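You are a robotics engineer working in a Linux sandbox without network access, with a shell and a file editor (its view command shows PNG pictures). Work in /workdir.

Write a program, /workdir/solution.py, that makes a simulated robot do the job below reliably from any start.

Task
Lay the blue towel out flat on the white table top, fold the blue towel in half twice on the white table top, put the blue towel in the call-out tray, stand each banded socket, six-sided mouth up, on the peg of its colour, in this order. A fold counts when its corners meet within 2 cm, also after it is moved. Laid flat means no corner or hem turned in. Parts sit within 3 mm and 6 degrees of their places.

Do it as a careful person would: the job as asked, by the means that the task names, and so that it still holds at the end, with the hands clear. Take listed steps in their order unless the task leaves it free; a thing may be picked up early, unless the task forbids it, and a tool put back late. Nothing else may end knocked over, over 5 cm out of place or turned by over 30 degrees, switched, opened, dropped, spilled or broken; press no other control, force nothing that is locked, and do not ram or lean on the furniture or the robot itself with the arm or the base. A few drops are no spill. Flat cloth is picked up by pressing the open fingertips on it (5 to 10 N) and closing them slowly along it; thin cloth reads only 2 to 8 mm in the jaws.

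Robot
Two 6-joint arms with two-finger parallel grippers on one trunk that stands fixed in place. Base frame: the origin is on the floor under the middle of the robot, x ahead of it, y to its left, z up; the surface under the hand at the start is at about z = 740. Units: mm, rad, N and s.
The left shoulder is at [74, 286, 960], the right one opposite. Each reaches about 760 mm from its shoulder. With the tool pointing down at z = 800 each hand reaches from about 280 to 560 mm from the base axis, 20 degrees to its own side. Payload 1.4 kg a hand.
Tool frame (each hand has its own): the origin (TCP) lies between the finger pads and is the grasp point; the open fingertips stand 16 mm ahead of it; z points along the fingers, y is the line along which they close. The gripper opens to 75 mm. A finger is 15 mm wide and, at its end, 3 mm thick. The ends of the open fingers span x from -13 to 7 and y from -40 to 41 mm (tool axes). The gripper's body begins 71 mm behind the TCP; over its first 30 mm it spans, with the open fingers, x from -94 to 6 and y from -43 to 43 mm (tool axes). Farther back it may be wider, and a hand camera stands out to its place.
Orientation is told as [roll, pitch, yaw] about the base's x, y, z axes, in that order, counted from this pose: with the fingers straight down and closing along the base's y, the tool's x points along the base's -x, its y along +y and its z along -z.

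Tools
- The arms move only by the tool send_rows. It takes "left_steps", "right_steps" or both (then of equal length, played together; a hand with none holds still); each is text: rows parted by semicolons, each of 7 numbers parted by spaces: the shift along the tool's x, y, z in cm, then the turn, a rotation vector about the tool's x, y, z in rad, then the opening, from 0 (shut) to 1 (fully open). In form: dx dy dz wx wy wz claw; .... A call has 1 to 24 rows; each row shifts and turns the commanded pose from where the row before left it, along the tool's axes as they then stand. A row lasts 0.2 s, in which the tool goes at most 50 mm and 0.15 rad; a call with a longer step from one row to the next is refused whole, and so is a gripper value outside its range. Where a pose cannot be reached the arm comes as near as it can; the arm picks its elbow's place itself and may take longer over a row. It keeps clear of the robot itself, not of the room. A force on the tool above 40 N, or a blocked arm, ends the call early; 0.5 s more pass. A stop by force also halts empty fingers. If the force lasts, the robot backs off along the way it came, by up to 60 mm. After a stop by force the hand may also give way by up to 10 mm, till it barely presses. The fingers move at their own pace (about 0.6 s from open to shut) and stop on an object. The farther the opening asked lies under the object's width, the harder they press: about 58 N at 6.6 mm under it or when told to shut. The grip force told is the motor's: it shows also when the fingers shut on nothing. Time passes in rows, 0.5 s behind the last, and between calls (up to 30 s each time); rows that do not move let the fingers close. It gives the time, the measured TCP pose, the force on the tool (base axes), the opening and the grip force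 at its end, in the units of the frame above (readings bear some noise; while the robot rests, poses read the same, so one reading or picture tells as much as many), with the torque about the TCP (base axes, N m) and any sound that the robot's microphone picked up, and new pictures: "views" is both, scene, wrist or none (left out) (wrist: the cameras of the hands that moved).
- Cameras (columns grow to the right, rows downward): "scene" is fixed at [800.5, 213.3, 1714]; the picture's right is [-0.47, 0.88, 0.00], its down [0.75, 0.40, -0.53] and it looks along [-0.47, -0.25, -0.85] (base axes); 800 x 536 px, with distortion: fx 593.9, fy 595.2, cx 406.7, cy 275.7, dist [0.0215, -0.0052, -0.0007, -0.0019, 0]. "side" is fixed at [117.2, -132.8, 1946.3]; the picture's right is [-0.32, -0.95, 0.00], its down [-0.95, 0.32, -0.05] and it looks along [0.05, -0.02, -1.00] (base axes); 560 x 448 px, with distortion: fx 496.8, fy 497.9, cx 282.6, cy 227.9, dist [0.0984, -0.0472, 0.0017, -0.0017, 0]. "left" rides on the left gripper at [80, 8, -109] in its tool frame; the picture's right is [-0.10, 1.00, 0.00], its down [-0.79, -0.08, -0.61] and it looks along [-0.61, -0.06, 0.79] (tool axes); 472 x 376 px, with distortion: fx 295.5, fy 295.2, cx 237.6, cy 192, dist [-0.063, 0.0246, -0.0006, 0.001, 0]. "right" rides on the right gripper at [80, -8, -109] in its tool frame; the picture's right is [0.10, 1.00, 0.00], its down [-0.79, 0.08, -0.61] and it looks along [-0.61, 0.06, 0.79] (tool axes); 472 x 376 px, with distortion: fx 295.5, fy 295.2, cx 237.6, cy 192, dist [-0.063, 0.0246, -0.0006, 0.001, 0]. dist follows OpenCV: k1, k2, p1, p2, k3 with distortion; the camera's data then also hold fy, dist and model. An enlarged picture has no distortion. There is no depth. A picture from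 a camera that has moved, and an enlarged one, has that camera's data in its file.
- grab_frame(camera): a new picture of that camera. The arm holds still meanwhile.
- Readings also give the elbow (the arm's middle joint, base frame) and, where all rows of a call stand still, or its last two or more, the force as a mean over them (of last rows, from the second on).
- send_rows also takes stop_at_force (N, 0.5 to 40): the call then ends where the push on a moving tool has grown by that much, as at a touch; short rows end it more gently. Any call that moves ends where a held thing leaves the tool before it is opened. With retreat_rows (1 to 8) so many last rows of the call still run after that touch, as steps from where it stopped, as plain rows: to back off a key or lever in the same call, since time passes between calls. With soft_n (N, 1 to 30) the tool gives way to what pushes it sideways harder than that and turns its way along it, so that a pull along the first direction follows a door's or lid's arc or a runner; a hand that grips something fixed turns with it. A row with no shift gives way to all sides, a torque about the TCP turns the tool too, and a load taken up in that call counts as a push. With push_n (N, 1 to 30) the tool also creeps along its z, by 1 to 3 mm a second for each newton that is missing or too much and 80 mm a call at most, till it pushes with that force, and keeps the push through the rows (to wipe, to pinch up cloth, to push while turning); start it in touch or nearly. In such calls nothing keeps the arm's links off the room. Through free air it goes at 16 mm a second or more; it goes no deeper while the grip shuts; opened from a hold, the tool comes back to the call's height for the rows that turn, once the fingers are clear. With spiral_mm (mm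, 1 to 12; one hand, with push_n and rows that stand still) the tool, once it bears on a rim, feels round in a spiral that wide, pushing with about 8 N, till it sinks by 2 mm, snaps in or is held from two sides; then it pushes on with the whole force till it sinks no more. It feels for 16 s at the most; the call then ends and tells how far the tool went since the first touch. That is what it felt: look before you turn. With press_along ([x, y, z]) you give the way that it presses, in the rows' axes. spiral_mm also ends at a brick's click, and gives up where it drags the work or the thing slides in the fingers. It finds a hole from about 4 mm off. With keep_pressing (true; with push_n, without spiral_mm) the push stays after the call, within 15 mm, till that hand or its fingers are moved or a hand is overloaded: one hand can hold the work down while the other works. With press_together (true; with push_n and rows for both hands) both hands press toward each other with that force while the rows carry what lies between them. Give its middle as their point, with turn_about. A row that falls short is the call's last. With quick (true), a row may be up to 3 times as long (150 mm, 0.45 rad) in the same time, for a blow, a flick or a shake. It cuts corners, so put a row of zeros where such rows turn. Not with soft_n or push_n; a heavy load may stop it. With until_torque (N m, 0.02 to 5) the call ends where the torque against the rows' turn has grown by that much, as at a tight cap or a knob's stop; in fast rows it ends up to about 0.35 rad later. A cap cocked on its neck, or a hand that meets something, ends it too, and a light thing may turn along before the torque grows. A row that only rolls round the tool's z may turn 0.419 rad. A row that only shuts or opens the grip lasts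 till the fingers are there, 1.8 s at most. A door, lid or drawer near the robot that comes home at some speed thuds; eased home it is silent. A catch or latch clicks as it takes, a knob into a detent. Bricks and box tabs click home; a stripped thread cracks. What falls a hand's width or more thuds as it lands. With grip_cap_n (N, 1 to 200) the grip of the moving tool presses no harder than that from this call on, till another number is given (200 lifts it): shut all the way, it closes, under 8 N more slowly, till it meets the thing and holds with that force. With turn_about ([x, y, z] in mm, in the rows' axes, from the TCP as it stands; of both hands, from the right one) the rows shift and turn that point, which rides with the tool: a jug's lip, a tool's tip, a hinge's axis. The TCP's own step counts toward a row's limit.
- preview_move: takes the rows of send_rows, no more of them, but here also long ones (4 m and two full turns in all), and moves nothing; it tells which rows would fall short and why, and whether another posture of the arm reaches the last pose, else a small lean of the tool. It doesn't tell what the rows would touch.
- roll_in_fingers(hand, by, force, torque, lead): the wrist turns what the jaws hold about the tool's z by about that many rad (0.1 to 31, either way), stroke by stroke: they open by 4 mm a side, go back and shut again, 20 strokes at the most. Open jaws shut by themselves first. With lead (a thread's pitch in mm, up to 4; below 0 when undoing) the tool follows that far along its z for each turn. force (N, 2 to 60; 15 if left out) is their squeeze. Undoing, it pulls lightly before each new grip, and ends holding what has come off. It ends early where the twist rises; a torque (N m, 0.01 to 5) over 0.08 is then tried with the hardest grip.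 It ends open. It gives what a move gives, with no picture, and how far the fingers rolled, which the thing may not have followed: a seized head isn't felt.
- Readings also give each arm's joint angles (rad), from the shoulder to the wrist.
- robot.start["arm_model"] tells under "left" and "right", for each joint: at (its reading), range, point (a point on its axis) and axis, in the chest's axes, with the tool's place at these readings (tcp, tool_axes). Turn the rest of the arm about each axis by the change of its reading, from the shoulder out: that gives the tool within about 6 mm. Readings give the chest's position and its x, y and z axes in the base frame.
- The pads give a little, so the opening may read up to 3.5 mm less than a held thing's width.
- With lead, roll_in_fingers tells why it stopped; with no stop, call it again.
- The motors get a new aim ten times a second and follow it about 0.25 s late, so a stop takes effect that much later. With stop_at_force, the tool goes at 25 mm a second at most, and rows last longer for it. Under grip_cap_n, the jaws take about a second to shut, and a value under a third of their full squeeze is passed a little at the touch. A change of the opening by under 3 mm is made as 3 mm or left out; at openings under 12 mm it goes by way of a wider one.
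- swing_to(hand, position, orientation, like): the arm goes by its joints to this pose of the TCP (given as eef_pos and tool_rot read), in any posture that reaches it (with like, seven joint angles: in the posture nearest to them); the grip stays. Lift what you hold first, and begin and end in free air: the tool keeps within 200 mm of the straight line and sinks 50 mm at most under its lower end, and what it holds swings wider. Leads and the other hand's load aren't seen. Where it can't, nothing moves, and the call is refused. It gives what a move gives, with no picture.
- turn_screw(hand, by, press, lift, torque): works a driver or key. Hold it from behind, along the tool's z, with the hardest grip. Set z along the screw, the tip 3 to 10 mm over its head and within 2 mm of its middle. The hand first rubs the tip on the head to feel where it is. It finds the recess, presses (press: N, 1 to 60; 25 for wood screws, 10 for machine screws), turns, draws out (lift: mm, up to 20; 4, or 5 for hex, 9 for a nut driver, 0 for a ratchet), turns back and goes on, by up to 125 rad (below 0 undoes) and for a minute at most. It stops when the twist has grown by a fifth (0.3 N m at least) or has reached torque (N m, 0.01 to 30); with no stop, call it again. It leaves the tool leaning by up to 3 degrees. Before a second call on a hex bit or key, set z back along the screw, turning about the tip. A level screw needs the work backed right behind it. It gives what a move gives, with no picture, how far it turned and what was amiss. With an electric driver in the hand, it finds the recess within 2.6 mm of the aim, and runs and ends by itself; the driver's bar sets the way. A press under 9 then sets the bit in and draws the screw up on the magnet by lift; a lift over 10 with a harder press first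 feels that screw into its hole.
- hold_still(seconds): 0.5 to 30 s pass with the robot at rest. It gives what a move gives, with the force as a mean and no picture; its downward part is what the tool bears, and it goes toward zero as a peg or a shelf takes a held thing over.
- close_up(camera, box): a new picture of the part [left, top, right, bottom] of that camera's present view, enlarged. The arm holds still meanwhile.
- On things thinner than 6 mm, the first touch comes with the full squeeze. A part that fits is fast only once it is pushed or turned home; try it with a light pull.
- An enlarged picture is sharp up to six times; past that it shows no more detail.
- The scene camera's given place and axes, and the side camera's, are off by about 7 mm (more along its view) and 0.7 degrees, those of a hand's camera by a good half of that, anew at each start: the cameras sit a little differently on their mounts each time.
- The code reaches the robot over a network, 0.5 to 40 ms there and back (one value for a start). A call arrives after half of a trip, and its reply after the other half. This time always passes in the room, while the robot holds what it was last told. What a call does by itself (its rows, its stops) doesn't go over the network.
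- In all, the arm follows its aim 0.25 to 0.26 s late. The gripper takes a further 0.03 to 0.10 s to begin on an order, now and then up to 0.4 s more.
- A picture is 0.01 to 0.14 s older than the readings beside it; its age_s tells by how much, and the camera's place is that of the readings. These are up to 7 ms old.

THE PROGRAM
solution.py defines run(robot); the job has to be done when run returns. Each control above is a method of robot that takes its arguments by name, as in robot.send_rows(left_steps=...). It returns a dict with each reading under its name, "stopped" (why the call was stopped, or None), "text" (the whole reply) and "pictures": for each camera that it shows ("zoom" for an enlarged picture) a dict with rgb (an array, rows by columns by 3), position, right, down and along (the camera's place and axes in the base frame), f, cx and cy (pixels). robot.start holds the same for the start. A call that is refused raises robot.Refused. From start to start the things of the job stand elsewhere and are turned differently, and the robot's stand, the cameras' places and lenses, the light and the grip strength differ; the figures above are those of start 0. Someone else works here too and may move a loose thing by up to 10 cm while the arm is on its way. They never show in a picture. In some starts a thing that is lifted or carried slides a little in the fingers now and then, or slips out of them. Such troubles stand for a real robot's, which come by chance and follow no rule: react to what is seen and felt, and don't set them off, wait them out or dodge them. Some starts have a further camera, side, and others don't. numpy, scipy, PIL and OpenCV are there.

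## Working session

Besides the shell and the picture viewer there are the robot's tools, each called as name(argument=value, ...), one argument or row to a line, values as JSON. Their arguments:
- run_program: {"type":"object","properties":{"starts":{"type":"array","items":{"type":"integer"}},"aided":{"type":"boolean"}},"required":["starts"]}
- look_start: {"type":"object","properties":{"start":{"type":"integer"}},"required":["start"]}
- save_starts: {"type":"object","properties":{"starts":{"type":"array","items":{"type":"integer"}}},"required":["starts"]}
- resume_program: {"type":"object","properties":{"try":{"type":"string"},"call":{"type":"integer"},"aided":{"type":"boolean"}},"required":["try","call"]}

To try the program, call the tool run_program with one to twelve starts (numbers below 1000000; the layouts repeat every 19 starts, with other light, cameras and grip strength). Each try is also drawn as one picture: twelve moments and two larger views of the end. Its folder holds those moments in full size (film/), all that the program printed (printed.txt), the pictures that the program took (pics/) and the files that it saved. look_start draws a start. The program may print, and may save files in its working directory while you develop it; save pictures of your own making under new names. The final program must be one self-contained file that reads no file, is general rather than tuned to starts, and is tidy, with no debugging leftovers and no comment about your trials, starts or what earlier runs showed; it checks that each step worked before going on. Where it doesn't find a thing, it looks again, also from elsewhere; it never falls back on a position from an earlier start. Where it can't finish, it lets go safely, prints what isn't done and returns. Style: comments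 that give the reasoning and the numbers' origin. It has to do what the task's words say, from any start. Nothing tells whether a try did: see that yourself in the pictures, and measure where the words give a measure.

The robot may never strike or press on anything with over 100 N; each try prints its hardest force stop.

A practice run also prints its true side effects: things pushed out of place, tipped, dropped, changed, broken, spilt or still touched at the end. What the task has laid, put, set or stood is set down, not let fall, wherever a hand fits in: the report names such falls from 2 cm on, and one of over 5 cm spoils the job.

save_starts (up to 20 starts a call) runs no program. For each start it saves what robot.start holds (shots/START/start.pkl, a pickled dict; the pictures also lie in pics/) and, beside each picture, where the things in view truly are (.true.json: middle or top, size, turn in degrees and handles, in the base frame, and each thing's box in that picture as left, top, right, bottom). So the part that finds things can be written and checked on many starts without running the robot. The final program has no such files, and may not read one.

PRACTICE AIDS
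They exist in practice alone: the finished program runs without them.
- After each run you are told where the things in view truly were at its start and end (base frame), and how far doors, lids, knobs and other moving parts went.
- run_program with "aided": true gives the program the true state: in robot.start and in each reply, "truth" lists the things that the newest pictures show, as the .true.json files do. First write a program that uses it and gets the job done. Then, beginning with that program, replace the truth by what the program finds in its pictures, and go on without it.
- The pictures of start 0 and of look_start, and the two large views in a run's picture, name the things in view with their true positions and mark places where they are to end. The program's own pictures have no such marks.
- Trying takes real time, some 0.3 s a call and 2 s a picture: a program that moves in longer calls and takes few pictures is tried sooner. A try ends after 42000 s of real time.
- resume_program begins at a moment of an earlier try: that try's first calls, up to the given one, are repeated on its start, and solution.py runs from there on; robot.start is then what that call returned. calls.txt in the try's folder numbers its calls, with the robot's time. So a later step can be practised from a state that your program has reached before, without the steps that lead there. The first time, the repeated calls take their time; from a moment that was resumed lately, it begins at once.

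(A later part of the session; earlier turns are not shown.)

resume_program(
  try="065_start7",
  call=150,
  aided=true,
)

```text
start 7: the program ran to its end; ended at 379 s after 52 calls; force stops 0; side effects: none; picture: runs/100_start7/film.png
truly, at the start (base frame, mm): blue towel middle [397.0, -260.0, 768.0], its own corners [[517.0, -193.0, 741.0], [432.0, -250.0, 741.0], [251.0, -316.0, 741.0], [350.0, -186.0, 741.0]], 20% lying open; white table top top [304.0, -474.0, 740.0], turned 45.0 degrees; call-out tray top [678.0, -70.0, 744.0], turned -135.0 degrees; red banded socket middle [430.0, 8.0, 755.0], turned -157.0 degrees; blue banded socket middle [424.0, -40.0, 755.0], turned -175.0 degrees; green banded socket middle [297.0, -60.0, 755.0], turned 97.0 degrees; yellow banded socket middle [515.0, 65.0, 755.0], turned 95.0 degrees; purple banded socket middle [566.0, 163.0, 755.0], turned -68.0 degrees; orange banded socket middle [576.0, 218.0, 755.0], turned 37.0 degrees; white banded socket middle [487.0, 116.0, 755.0], turned -174.0 degrees; black banded socket middle [262.0, -85.0, 755.0], turned -33.0 degrees; pink banded socket middle [656.0, 210.0, 755.0], turned -67.0 degrees
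truly, at the end (base frame, mm): blue towel middle [344.0, -271.0, 744.0], its own corners [[400.0, -166.0, 746.0], [397.0, -171.0, 744.0], [391.0, -148.0, 743.0], [392.0, -152.0, 741.0]], 27% lying open; white table top top [304.0, -474.0, 740.0], turned 45.0 degrees; call-out tray top [678.0, -70.0, 744.0], turned -135.0 degrees; red banded socket middle [430.0, 8.0, 755.0], turned -157.0 degrees; blue banded socket middle [424.0, -40.0, 755.0], turned -175.0 degrees; green banded socket middle [297.0, -60.0, 755.0], turned 97.0 degrees; yellow banded socket middle [515.0, 65.0, 755.0], turned 95.0 degrees; purple banded socket middle [566.0, 163.0, 755.0], turned -68.0 degrees; orange banded socket middle [576.0, 218.0, 755.0], turned 37.0 degrees; white banded socket middle [487.0, 116.0, 755.0], turned -174.0 degrees; black banded socket middle [262.0, -85.0, 755.0], turned -33.0 degrees; pink banded socket middle [656.0, 210.0, 755.0], turned -67.0 degrees; folded orange t-shirt middle [-190.0, -785.0, 769.0], turned -134.0 degrees; folded orange t-shirt middle [-174.0, -793.0, 749.0], turned -136.0 degrees
EXP {'run': '065_start7', 'call': 150, 'loud': True}
RES state1 t346 #175 open 0.51 d01 7 d23 4 d03 438 d12 437 d02 442 d13 433
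SNAP scooped 185 [[430,157,1],[424,160,3],[-1,149,3],[3,148,1]] r[417,38,26] o2.3 gap 636
SNAP th50 187 [[432,144,1],[422,146,14],[-1,149,3],[3,148,1]] r[334,142,49] o2.3 gap 627
SNAP th95 189 [[302,237,3],[298,232,1],[-1,149,3],[3,148,1]] r[200,180,34] o2.3 gap 619
SNAP th140 191 [[115,229,3],[116,222,1],[-1,149,3],[3,148,1]] r[75,114,35] o2.3 gap 499
SNAP th168 193 [[30,165,6],[33,160,4],[-3,147,3],[1,148,1]] r[38,39,26] o2.3 gap 457
SNAP down 195 [[7,146,6],[12,141,4],[-12,138,3],[-7,139,1]] r[24,16,12] o2.3 gap 461
RES state2 t379 #201 open 0.27 d01 6 d23 5 d03 17 d12 24 d02 20 d13 20
SNAP end 202 [[7,145,6],[12,141,4],[-12,138,3],[-8,139,1]]  gap 640
ok True
```

```bash
cd /workdir && wc -l src/*.py && cat dev/p42.py && ls runs/100_start7 runs/100_start7/pics | head -60
```

```text
   152 src/10_geometry.py
    80 src/20_view.py
   271 src/30_rig.py
   268 src/40_rail.py
    78 src/45_table.py
   179 src/50_outline.py
   218 src/60_towel.py
   268 src/62_lay.py
   387 src/64_fold.py
   203 src/70_sight.py
   304 src/72_sockets.py
   226 src/74_handle.py
   103 src/80_job.py
  2737 total
# page turn probe
def page(t, outline, q):
    rig = t.rig; bed, box = t.bed_of(outline); L = dist(box[0], box[1]); ag = q.get('ag', 25.)
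    print('fold2', fmt(bed.corner), '%.0f' % np.degrees(heading(bed.along)), 'L %.0f' % L)
    if not t.scoop(outline, 'right', bed.place(L - ag, 7.5), heading(bed.along), q.get('lean', 0.), -bed.out, 3, 45.0, 0.5): return False
    snap(t, 'scooped', bed)
    r, h, tilt = L / 2 - ag - q.get('dr', 8), q.get('h', 35), q.get('tilt', .4)
    def pose(th, up, tilt, r=r):
        u, v = np.cos(th) * bed.along + np.sin(th) * bed.out, -np.sin(th) * bed.along + np.cos(th) * bed.out
        return bed.place(L / 2, 0, up) + r * u, trailing(aim(heading(u), q.get('lean', 0.)), v, tilt)
    for part in ([(20, 60, 0), (35, 60, .2), (50, 50, tilt)], [(th, h, tilt) for th in (65, 80, 95)], [(th, h, tilt) for th in (110, 125, 140)], [(155, h, tilt), (168, 24, tilt)]):
        poses = [pose(np.radians(th), up, tl) for th, up, tl in part]
        print('room', fmt([rig.room('right', *p, 0) for p in poses], 2))
        if not t.carry({'right': poses}, speed=q.get('v', 80)): return False
        snap(t, 'th%d' % part[-1][0], bed)
    t.carry({'right': [(bed.place(ag, 16, SET_DOWN + 5), pose(np.pi, 0, tilt)[1])]}, speed=SLOW)
    snap(t, 'down', bed)
    t.let_go(['right'], -bed.out)
    t.middle, t.along = bed.place(PACKET_LONG / 2, PACKET_WIDE / 2), bed.along
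    return True
@guarded
def run(robot):
    rig, shop, q = restore(robot)
    t = Towel(shop); t.middle = shop.lane.place(100, TOWEL_LONG / 2)
    outline = t.survey()[0]
    if not q.get('done'):
        t.plans.best_bed = lambda *a: Bed(shop.lane.place(q.get('out', 80), q.get('side', 0)), toward(np.radians(q.get('yaw', -85))))
        t.fold_lengthwise(outline); outline = t.survey()[0]; metrics('state1', t)
    made = page(t, outline, q)
    t.put_down(); outline = t.survey()[0]; metrics('state2', t); snap(t, 'end'); print('ok', t.is_folded(outline, PACKET_LONG), loud=True)
runs/100_start7:
calls.txt
film
film.png
log.txt
pics
printed.txt
solution.py
state.pkl
v151_scene.png
v152_side.png
v156_left.png
v159_right.png
v174_scene.png
v175_side.png
v178_right.png
v185_scene.png
v187_scene.png
v189_scene.png
v191_scene.png
v193_scene.png
v195_scene.png
v200_scene.png
v201_side.png
v202_scene.png
views.pkl

runs/100_start7/pics:
182_zoom.json
182_zoom.png
183_zoom.json
183_zoom.png
184_zoom.json
184_zoom.png
188_left.json
188_left.png
191_right.json
191_right.png
209_zoom.json
209_zoom.png
210_zoom.json
210_zoom.png
213_right.json
213_right.png
220_zoom.json
220_zoom.png
222_zoom.json
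222_zoom.png
224_zoom.json
224_zoom.png
227_zoom.json
227_zoom.png
229_zoom.json
229_zoom.png
231_zoom.json
231_zoom.png
236_zoom.json
236_zoom.png
237_zoom.json
237_zoom.png
```

```bash
cd /workdir && cat src/64_fold.py
```

```text
# ----------------------------------------------------------------------------------------------
# Planning the folds and the way into the tray
# ----------------------------------------------------------------------------------------------

PACKET_LONG, PACKET_WIDE = TOWEL_LONG / 2, TOWEL_SHORT / 2
END_INSET = 22.0  # from the short hems to the pinches of the first fold
DROP = (TOWEL_SHORT - PINCH_OPENING) / 2  # how far the halves hang under these pinches
# For the second fold, the right hand holds the first crease this far from the short hem, and reaches this far over it.
CREASE_GRIP = np.array([30.0, 24.0])
CORNER_GRIP = np.array([28.0, 22.0])  # the left hand holds the corners this far from the short and the long hems
ASTRIDE = 64.0  # the left jaws' opening round the sloping hem, whose top layer bulges
ASKEW = {'left': -0.1, 'right': 0.6}  # of the fingers on the cloth, to keep the hands apart
SCOOP_OPENING, SCOOP_DEEP = 55.0, 35.0
SCOOP_ASIDE = 35.0  # from the spine's middle toward the open side, so that the pull runs to the corners
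TRAILER = 110.0  # from the grip on the spine to the middle of what drags on the table
# What the cloth lets a hand's yaw, lean and share of roll be off, the least first.
LEEWAY = sorted(product(np.arange(-4, 5) * 0.15, np.arange(-4, 3) * 0.1, (0, 0.12, 0.25)), key=lambda off: np.abs(off) @ [1, 1, 1.6])


def face(yaw, lean, roll=0.0):
    """Like aim(), with the hand rolled about its fingers: at a quarter turn they close over and under the cloth."""
    return aim(yaw, lean) @ rot([0, 0, roll])


def scoop_axes(yaw, lean, facing, layers, opening):
    """Tilted so that the outer fingertip runs on the table while the inner one bears on the layers."""
    return trailing(aim(yaw, lean), facing, layers / max(opening, 11.5))


class Bed:
    """Where the folded towel lies: from the first crease's left end, `along` that crease and `out` to the hems."""

    def __init__(self, corner, along):
        self.corner, self.along, self.out = at_height(corner, TABLE_Z), along, np.cross(UP, along)

    def place(self, along, out, up=0.0):
        return self.corner + along * self.along + out * self.out + up * UP


class FoldPlans:
    """The hands' ways for a bed. Each plan comes with its strain: about the radians by which the arms'
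    reach keeps the hands off their best poses, and infinity where there is no way."""

    def __init__(self, shop):
        self.shop, self.rig = shop, shop.rig

    def best_bed(self, span, *plans):
        """The bed on which the plans strain least. Both hands have to work at its left end, and only
        one that slants away from the chest leaves them the room."""
        shop, choices = self.shop, []
        for out, side, yaw in product(range(70, 150, 20), range(-100, 100, 20), np.radians([-85, -70, -55, -40])):
            bed = Bed(shop.lane.place(out, side), toward(yaw))
            swept = np.array([bed.place(along, out) for along in np.linspace(*span, 9) for out in (-5, 60, 120, 175)])
            if shop.gap(swept).min() > 10 and shop.edge.depth(swept).min() > 10:
                choices.append((plans[0](bed)[0], bed))
        best = (np.inf, None)
        for strain, bed in sorted(choices, key=lambda choice: choice[0]):
            for plan in plans[1:]:
                strain += plan(bed)[0] if strain < best[0] else 0
            best = min(best, (strain, bed), key=lambda choice: choice[0])
        if best[1] is None:
            raise GiveUp('there is no place on the table where both hands can fold the towel')
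        print('bed', '%.2f' % best[0], fmt(best[1].corner), '%.0f' % np.degrees(heading(best[1].along)), fmt([p(best[1])[0] for p in plans], 2))
        return best[1]

    def stances(self, hand, tip, yaw, lean, roll, opening=16.0):
        """Strains and poses near the wanted one that the hand can take, the nearest first."""
        near = ((np.abs(off) @ [1, 1, 1.6], (tip, face(yaw + off[0], lean + off[1], roll * (1 - off[2])))) for off in LEEWAY)
        return list(islice((choice for choice in near if self.rig.room(hand, *choice[1], opening) > 0.05), 25)) or [(np.inf, (tip, face(yaw, lean, roll)))]

    def side_by_side(self, lefts, rights):
        """Strain and poses of the two stances that keep the arms apart."""
        def strain(left, right):
            return left[0] + right[0] + max(ARM_GAP + 10 - self.rig.arm_gap({'left': left[1], 'right': right[1]}), 0) / 15

        right = min(rights, key=lambda right: strain(lefts[0], right))
        left = min(lefts, key=lambda left: strain(left, right))
        return strain(left, right), {'left': left[1], 'right': right[1]}

    def first_fold(self, bed, leans=(0.4, 0.3)):
        """Strain and poses that lower the hanging halves and draw them toward the robot, crease first.

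        The fingers trail where the arm needs that for its reach.
        """
        paths, strain = {}, 0.0
        for hand, along, lean in zip(HANDS, (END_INSET, TOWEL_LONG - END_INSET), leans):
            paths[hand], R = [], aim(heading(bed.along), lean)
            for out, up in ((190, DROP + 37), (186, DROP + 12), (136, DROP - 16), (36, 24), (16, SET_DOWN + 2)):
                tip = bed.place(along, out, up)
                trail = next((t for t in np.arange(0, 0.9, 0.1) if self.rig.room(hand, tip, trailing(R, -bed.out, t)) > 0.05), None)
                if trail is None:
                    return np.inf, None
                paths[hand].append((tip, trailing(R, -bed.out, trail)))
                strain += trail / 6
        return strain, paths

    def at_end(self, bed, left, right, leans=(0.85, 0.9), roll=1.0, turn=0.0):
        """Strain and poses with the fingers over and under the strip's end: the left ones come in
        across the short hem, the right ones across the crease. Their places are given on the bed."""
        return self.side_by_side(
            self.stances('left', bed.place(*left), heading(bed.along) + ASKEW['left'] + turn, leans[0], np.pi / 2),
            self.stances('right', bed.place(*right), heading(bed.out) + ASKEW['right'], leans[1], -roll * np.pi / 2))

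    def carrying(self, bed, along, up, lean=0.85, slope=0.0, depth=CORNER_GRIP[0]):
        """The same with the short hem held level, the left fingers `along` and `up` and `depth` over it.

        From them the cloth falls by `slope`. Each millimetre that the right ones are off then slants a hanging strip by half a degree.
        """
        lead = CREASE_GRIP[0] + 7 - depth  # the cloth leaves the right fingers by their edge
        strain, poses = self.at_end(bed, (along, PACKET_WIDE - CORNER_GRIP[1], up),
                                    (along + lead * np.cos(slope) - 7, CREASE_GRIP[1], up + 6 * np.cos(slope) - (lead + 11) * np.sin(slope)),
                                    (lean, 0.9 + slope / 8), 1 - slope / 8)
        tip, R = poses['right']
        poses['right'] = tip + (11 + CREASE_GRIP[1] * R[2, 2]) * np.sin(slope) * UP, R  # it hangs from the crease, behind their tips
        return strain, poses

    def ramp(self, bed):
        """The right hand holds the crease up, so that only the last 30 mm of the short hem lie on the table.
        Strain, and the poses with the left fingers round the sloping hem, and with its corners drawn up to them."""
        lifted = self.stances('right', bed.place(CREASE_GRIP[0], 62, 98), heading(-bed.along), ASKEW['right'], 0)
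        astride = self.side_by_side(self.stances('left', bed.place(CORNER_GRIP[0] + 4, 72, 33), heading(bed.along), 1.0, 0.25 * np.pi, ASTRIDE), lifted)
        drawn = self.at_end(bed, (CORNER_GRIP[0] + 4, 92, 24), (CREASE_GRIP[0] - 4, 92 - PACKET_WIDE + CORNER_GRIP[1] + CREASE_GRIP[1], 42))
        return max(astride[0], drawn[0]), astride[1], drawn[1]

    def landing(self, bed):
        return self.carrying(bed, CORNER_GRIP[0], 12)

    def trailing_out(self, bed, depth=CORNER_GRIP[0]):
        """Strain and poses that let the strip's hanging end down and draw it out, as far as the second crease.

        The gentle slope at the touch turns both layers backward.
        """
        hang = TOWEL_LONG - depth - 6  # the bend at the fingers takes up 6 mm
        steps = [self.carrying(bed, along, up, lean, np.pi / 2, depth)
                 for along, up, lean in ((-50, hang + 50, 1.2), (-50, hang + 14, 1.2), (20, hang - 30, 1.2), (110, hang - 105, 1.3), (205, hang - 186, 1.35))]
        return max(strain for strain, _ in steps) / 2, [poses for _, poses in steps]

    def drag_way(self, bed):
        """The fingers' way with the spine, round in an arc and over the tray's near rim into the bay.

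        The packet follows like a trailer. Lists the fingers' place and the packet's heading.
        """
        forward, step = self.shop.into_bay(), 10.0
        wall = at_height(self.shop.rail.place(BAY_CENTRE) - BAY_HALF[1] * forward + 28 * np.cross(UP, forward), TABLE_Z)
        tip, course = bed.place(PACKET_LONG - SCOOP_DEEP - 15, PACKET_WIDE / 2 + SCOOP_ASIDE), heading(bed.along)
        tail, way, last = tip - TRAILER * bed.along, [], PACKET_LONG - SCOOP_DEEP + 22
        while (tip - wall) @ forward < last and len(way) < 150:
            ahead = wall + ((tip - wall) @ forward + 50) * forward
            turn = (heading(ahead - tip) - course + 2) % (2 * np.pi) - 2  # a U-turn goes round the far side
            course += np.clip(turn, -step / 60, step / 60)
            tip = tip + step * toward(course)
            tail = tip - TRAILER * unit(tip - tail)
            # The rim is 28 mm high, and the spine droops beside the fingers.
            up = np.interp((tip - wall) @ forward, [-110, -45, 20, 90, last - 20, last], [28, 48, 56, 52, 42, 26])
            way.append((tip + up * UP, heading(tip - tail)))
        return way[::-1][::4][::-1]

    def into_tray(self, bed):
        """Strain, hand, spot and yaw and lean for the scoop, and poses into the bay."""
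        rig, shop, way, best = self.rig, self.shop, self.drag_way(bed), (np.inf, None, None, None)
        tails = np.array([tip - TRAILER * toward(course) for tip, course in way])
        crossing = np.abs(shop.rail.tray_gap(tails) - 60).argmin()
        strain = 4 * abs(wrap(way[crossing][1] - heading(shop.into_bay()))) + sum(dist(tails, place).min() < 115 for place in shop.sockets.values())
        spot = bed.place(PACKET_LONG - SCOOP_DEEP + SCOOP_OPENING / 2, PACKET_WIDE / 2 + SCOOP_ASIDE)
        for hand, turn in product(HANDS, (-np.pi / 2, np.pi / 2)):
            yaw = heading(bed.along) + turn
            for lean in (0, 0.1, -0.1, 0.2, -0.2, 0.3, -0.3, 0.4, -0.4, 0.5, 0.6):
                first, last = (scoop_axes(yaw, lean, bed.along, 4, opening) for opening in (SCOOP_OPENING, 0))
                if min(rig.room(hand, spot, first), rig.room(hand, spot + 120 * UP, first), rig.room(hand, spot - 45 * bed.along, last)) > 0.06:
                    steps = [self.drawing(hand, tip, course, turn) for tip, course in way]
                    best = min(best, (strain + 2 * abs(lean) + max(off for off, _ in steps), hand, (spot, yaw, lean), [pose for _, pose in steps]),
                               key=lambda choice: choice[0])
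                    break
        return best

    def drawing(self, hand, tip, course, turn):
        """Strain and pose of a hand that draws the packet. It leans outward and lags in its turn as its reach needs."""
        tipping = np.cross(unit(at_height(tip - SHOULDER[hand], 0)), UP)
        for lean, lag in sorted(product(np.arange(0, 1.25, 0.1), np.arange(0, 0.8, 0.15)), key=sum):
            R = rot(tipping * lean) @ trailing(aim(course + turn - lag), toward(course), 0.3)
            if self.rig.room(hand, tip, R, 0) > 0.05:
                return lean + lag, (tip, R)
        return np.inf, None


# ----------------------------------------------------------------------------------------------
# Folding the towel and putting it in the tray
# ----------------------------------------------------------------------------------------------

class Towel(Laying):
    def __init__(self, shop):
        super().__init__(shop)
        self.plans = FoldPlans(shop)
        self.along = shop.lane.side  # the way that the towel's long hems run

    def fold_into_tray(self):
        """Takes the towel from state to state. A step that has left it as it lay is tried again;
        if that does not help, or if a step has spoilt it, it is laid out anew."""
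        steps = self.fold_lengthwise, self.fold_across, self.put_in_tray
        states = (lambda outline: all(self.good_hems(outline)),
                  lambda outline: self.is_folded(outline, TOWEL_LONG),
                  lambda outline: self.is_folded(outline, PACKET_LONG),
                  self.is_in_tray)
        outline, done, tries = self.lay_out(False), 0, 0
        while done < len(steps):
            made = steps[done](outline)
            self.put_down()
            outline = self.survey()[0]
            print('STEP', done, made); fold_data(self, done + made)
            if made and states[done + 1](outline):
                done, tries = done + 1, 0
            elif tries < 2 and states[done](outline):
                tries += 1
            else:
                outline, done, tries = self.lay_out(True), 0, 0

    def fold_lengthwise(self, outline):
        """Both hands pinch the towel along its middle and lift it: the ridge becomes the crease,
        and the halves hang corner to corner. Then it is laid on the table again."""
        rig, plans = self.rig, self.plans
        bed = plans.best_bed((-65, TOWEL_LONG + 5), plans.ramp, plans.first_fold)
        box = outline.rectangle(self.lane.side)
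        ends = np.array([box[0] + box[3], box[1] + box[2]]) / 2
        along = unit(ends[1] - ends[0])
        spots = ends + np.outer([END_INSET, -END_INSET], along)
        # A hand keeps one lean all the way, so as not to wring the crease.
        leans = [[lean for lean in np.arange(0, 0.81, 0.05) if all(rig.room(hand, spot + up * UP, aim(heading(along), lean)) > 0.06 for up in (0, 90))]
                 for hand, spot in zip(HANDS, spots)]
        strain, leans = min(((self.plans.first_fold(bed, pair)[0] + sum(pair), pair) for pair in product(*leans)), default=(np.inf, None))
        print('fold1', strain, leans)
        grips = strain < np.inf and self.aim_at(outline, {hand: (spot, aim(heading(along), lean)) for hand, spot, lean in zip(HANDS, spots, leans)}, 100)
        if not (grips and self.close_on(grips)):
            return False
        if not self.carry({hand: [(at_height(rig.tip(hand), CLOTH_Z + DROP + 40), rig.axes(hand))] for hand in HANDS}, speed=100):
            return False
        spare = dist(*spots) - (TOWEL_LONG - 2 * END_INSET)
        paths = self.plans.first_fold(bed, leans)[1]
        paths['right'] = [(tip + spare * bed.along, R) for tip, R in paths['right']]
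        if not self.carry(paths, speed=100):
            return False
        self.let_go(HANDS, -bed.out)
        self.middle, self.along = bed.place(TOWEL_LONG / 2, PACKET_WIDE / 2), bed.along
        return True

    def bed_of(self, outline):
        box = outline.rectangle(self.along)
        return Bed(box[0], unit(box[1] + box[2] - box[0] - box[3])), box

    def scoop(self, outline, hand, spot, yaw, lean, facing, layers, opening, follow):
        """Takes all layers at a folded edge: the inner finger pins them while the outer one runs under them
        from the bare table. The hand follows the outer finger by the share `follow` of the jaws' stroke."""
        def motion(a, b):
            before, after = (scoop_axes(yaw, lean, facing, layers, gap) for gap in (a, b))
            return np.r_[follow * (b - a) * facing, rotvec(after @ before.T)]

        grip = self.aim_at(outline, {hand: (spot, scoop_axes(yaw, lean, facing, layers, opening))}, 120)
        return bool(grip) and self.close_on(grip, opening, 7.5, 2.0 * layers, motion=motion)

    def fold_across(self, outline):
        """Both hands take the strip's left end and lift the strip. They lay its other end down where
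        this one was, draw out half of the length and come back, so that end meets end."""
        rig, plans = self.rig, self.plans
        bed = plans.best_bed((-45, PACKET_LONG + 25), plans.landing, plans.trailing_out, plans.into_tray)
        if not self.take_end(outline):
            return False
        first, depth = self.bed_of(outline)[0], self.grip_depth()
        snap(self, 'taken'); print('depth %.0f' % depth, loud=True)
        if depth < 8:
            return False
        way = [plans.carrying(first, *step, depth)[1] for step in ((45, 70, 0.95, 0.3), (60, 200, 1.1, 1.1), (60, TOWEL_LONG + 15, 1.2, np.pi / 2))] + plans.trailing_out(bed, depth)[1]
        way += [plans.carrying(bed, *step, depth)[1] for step in ((150, 145, 1.1, 0.9), (100, 100, 0.9, 0.5), (60, 72, 0.6, 0.3))]
        for k, poses in enumerate(way):
            if not self.carry({hand: [pose] for hand, pose in poses.items()}, speed=150):
                return False
            if k in (2, 3, 4, 5, 7, 10): snap(self, 'way%d' % k, bed)
        rig.look('right')
        bed = self.lying_end(bed)
        if bed is None:
            return False
        for along, up, slope in ((depth + 8, 35, 0.1), (depth, 12, 0)):
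            if not self.carry({hand: [pose] for hand, pose in plans.carrying(bed, along, up, 0.85, slope, depth)[1].items()}, speed=SLOW):
                return False
            snap(self, 'at%d' % up, bed)
        for hand in ('right', 'left'):
            self.slip_out(hand)
        self.middle, self.along = bed.place(PACKET_LONG / 2, PACKET_WIDE / 2), bed.along
        return True

    def grip_depth(self):
        """How far the left fingers reach over the short hem: the right camera sees it run into them."""
        view, (tip, R) = self.rig.look('right'), self.rig.pose('left')
        back = np.arange(-20.0, 60)
        blue = np.nan_to_num(view.sample(tip + 16 * R[:, 0] - back[:, None] * R[:, 2], blueness(view))) > 0.17
        return back[np.cumsum(blue - 0.5).argmax()]

    def lying_end(self, bed):
        """The bed as the left camera sees the strip's other end lie, or None if that is not near its place."""
        near = Outline(self.rig.look('left'), bed.place(0, PACKET_WIDE - 30), 110, self.shop.rail.covers, least_area=1200)
        if not near.found:
            return None
        rim = near.rim[near.view.shows(near.rim, 6) & ((near.rim - bed.corner) @ bed.along < 45)]
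        corner = rim[(rim @ (0.6 * bed.out - bed.along)).argmax()] if len(rim) else bed.corner
        hem = rim[(np.abs((rim - corner) @ bed.out + 50) < 40) & (np.abs((rim - corner) @ bed.along) < 25)]
        print('lying end', fmt([(corner - bed.corner) @ w for w in (bed.along, bed.out)]), len(hem), loud=True)
        if len(hem) < 30 or dist(corner, bed.place(0, PACKET_WIDE)) > 70:
            return None
        out = unit(np.median(corner - hem, 0))
        print('  turned %.1f' % np.degrees(heading(out) - heading(bed.out)), loud=True)
        return Bed(corner - PACKET_WIDE * out, np.cross(out, UP))

    def take_end(self, outline):
        """Fingers cannot get under a hem that lies on the table. So the right hand scoops up the crease and
        raises it; the left one then slips under the sloping hem, whose layers still lie as they were."""
        rig, plans = self.rig, self.plans
        bed, box = self.bed_of(outline)
        spot, yaw = bed.place(CREASE_GRIP[0], 7.5), heading(-bed.along)
        lean = next((lean for lean in np.arange(ASKEW['right'], 0.2, -0.05)
                     if all(rig.room('right', spot + up * UP, aim(yaw, lean)) > 0.08 for up in (0, 90))), None)
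        print('fold2', fmt(bed.corner), '%.0f' % np.degrees(heading(bed.along)), lean, plans.ramp(bed)[0])
        if lean is None or plans.ramp(bed)[0] == np.inf or not self.scoop(outline, 'right', spot, yaw, lean, -bed.out, 3, 45.0, 0.5):
            return False
        snap(self, 'scooped', bed)
        _, astride, drawn = plans.ramp(bed)
        if not self.carry({'right': [astride['right']]}, speed=100):
            return False
        tip, R = astride['left']
        rig.jaws['left'] = ASTRIDE
        rig.move({'left': rig.way_to('left', tip - 70 * R[:, 2], R)}, speed=240, rest=1)
        snap(self, 'ramp', bed); rig.look('left')
        rig.go('left', tip, R, speed=SLOW, rest=1)
        rig.look('left')
        rig.set_jaws('left', [45, 30, 20, 14, 14])
        snap(self, 'near', bed); rig.look('left')
        rig.move({hand: [pose] for hand, pose in drawn.items()}, speed=SLOW, rest=1)
        snap(self, 'drawn', bed); rig.look('left')
        rig.set_jaws('left', [0, 0])
        return all(map(self.holds, HANDS))

    def slip_out(self, hand):
        """Opens the fingers a little, the lower one staying where it is, and draws them out from the layers."""
        rig, R = self.rig, self.rig.axes(hand)
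        rig.jaws[hand] = 16.0
        rig.shift(hand, 6 * R[:, 1] * np.sign(R[2, 1]), rest=2)
        rig.shift(hand, -25 * R[:, 2] - 25 * unit(at_height(R[:, 2], 0)), speed=SLOW)
        rig.park([hand])

    def put_in_tray(self, outline):
        """Scoops up the packet's spine and draws it over the rim. The rest stays flat, so the layers keep their places.

        The hand follows by more than half of the jaws' stroke, as a taut top layer would be drawn off the others.
        """
        rig = self.rig
        self.shop.follow_tray()
        box = outline.rectangle(self.along)
        along, forward = unit(box[1] + box[2] - box[0] - box[3]), self.shop.into_bay()
        strain, hand, grip, poses = self.plans.into_tray(Bed((box[1] + box[2]) / 2 - PACKET_LONG * along - PACKET_WIDE / 2 * np.cross(UP, along), along))
        print('into tray', hand, '%.2f' % strain)
        if not (hand and self.scoop(outline, hand, *grip, along, 4, SCOOP_OPENING, 0.7)):
            return False
        snap(self, 'scooped')
        if not self.carry({hand: poses}, speed=80):
            return False
        snap(self, 'dragged')
        R = rig.axes(hand)
        ahead = 25 * R[:, 1] * np.sign(R[:, 1] @ forward)
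        rig.jaws[hand] = 50.0  # the outer finger makes way for the spine to unroll, and must not sink in doing so
        rig.shift(hand, at_height(ahead, abs(ahead[2])), speed=SLOW, rest=2)
        rig.shift(hand, 20 * UP - 50 * R[:, 2], speed=SLOW)
        self.middle, self.along = poses[-1][0] - 70 * forward, forward
        return True

    def is_folded(self, outline, length):
        """Layers that do not meet make the outline larger than the packet should be, or leave its corners blunt."""
        box = outline.rectangle(self.along)
        over = dist(box, np.roll(box, -1, 0)) - np.tile([length, TOWEL_SHORT / 2], 2)
        blunt = dist(box[:, None], outline.rim).min(1)
        print('folded? over', fmt(over), 'blunt', fmt(blunt), 'area %.3f' % (outline.area / length / TOWEL_SHORT * 2))
        return np.abs(over).max() < 17 and blunt.max() < 18 and outline.area < 1.12 * length * TOWEL_SHORT / 2

    def is_in_tray(self, outline):
        self.shop.follow_tray()
        rail = self.shop.rail
        beyond = (np.abs(rail.local(outline.rim) - BAY_CENTRE)[:, :2] - BAY_HALF).max()
        print('beyond the bay %.0f' % beyond)
        return self.is_folded(outline, PACKET_LONG) and beyond < 8
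```

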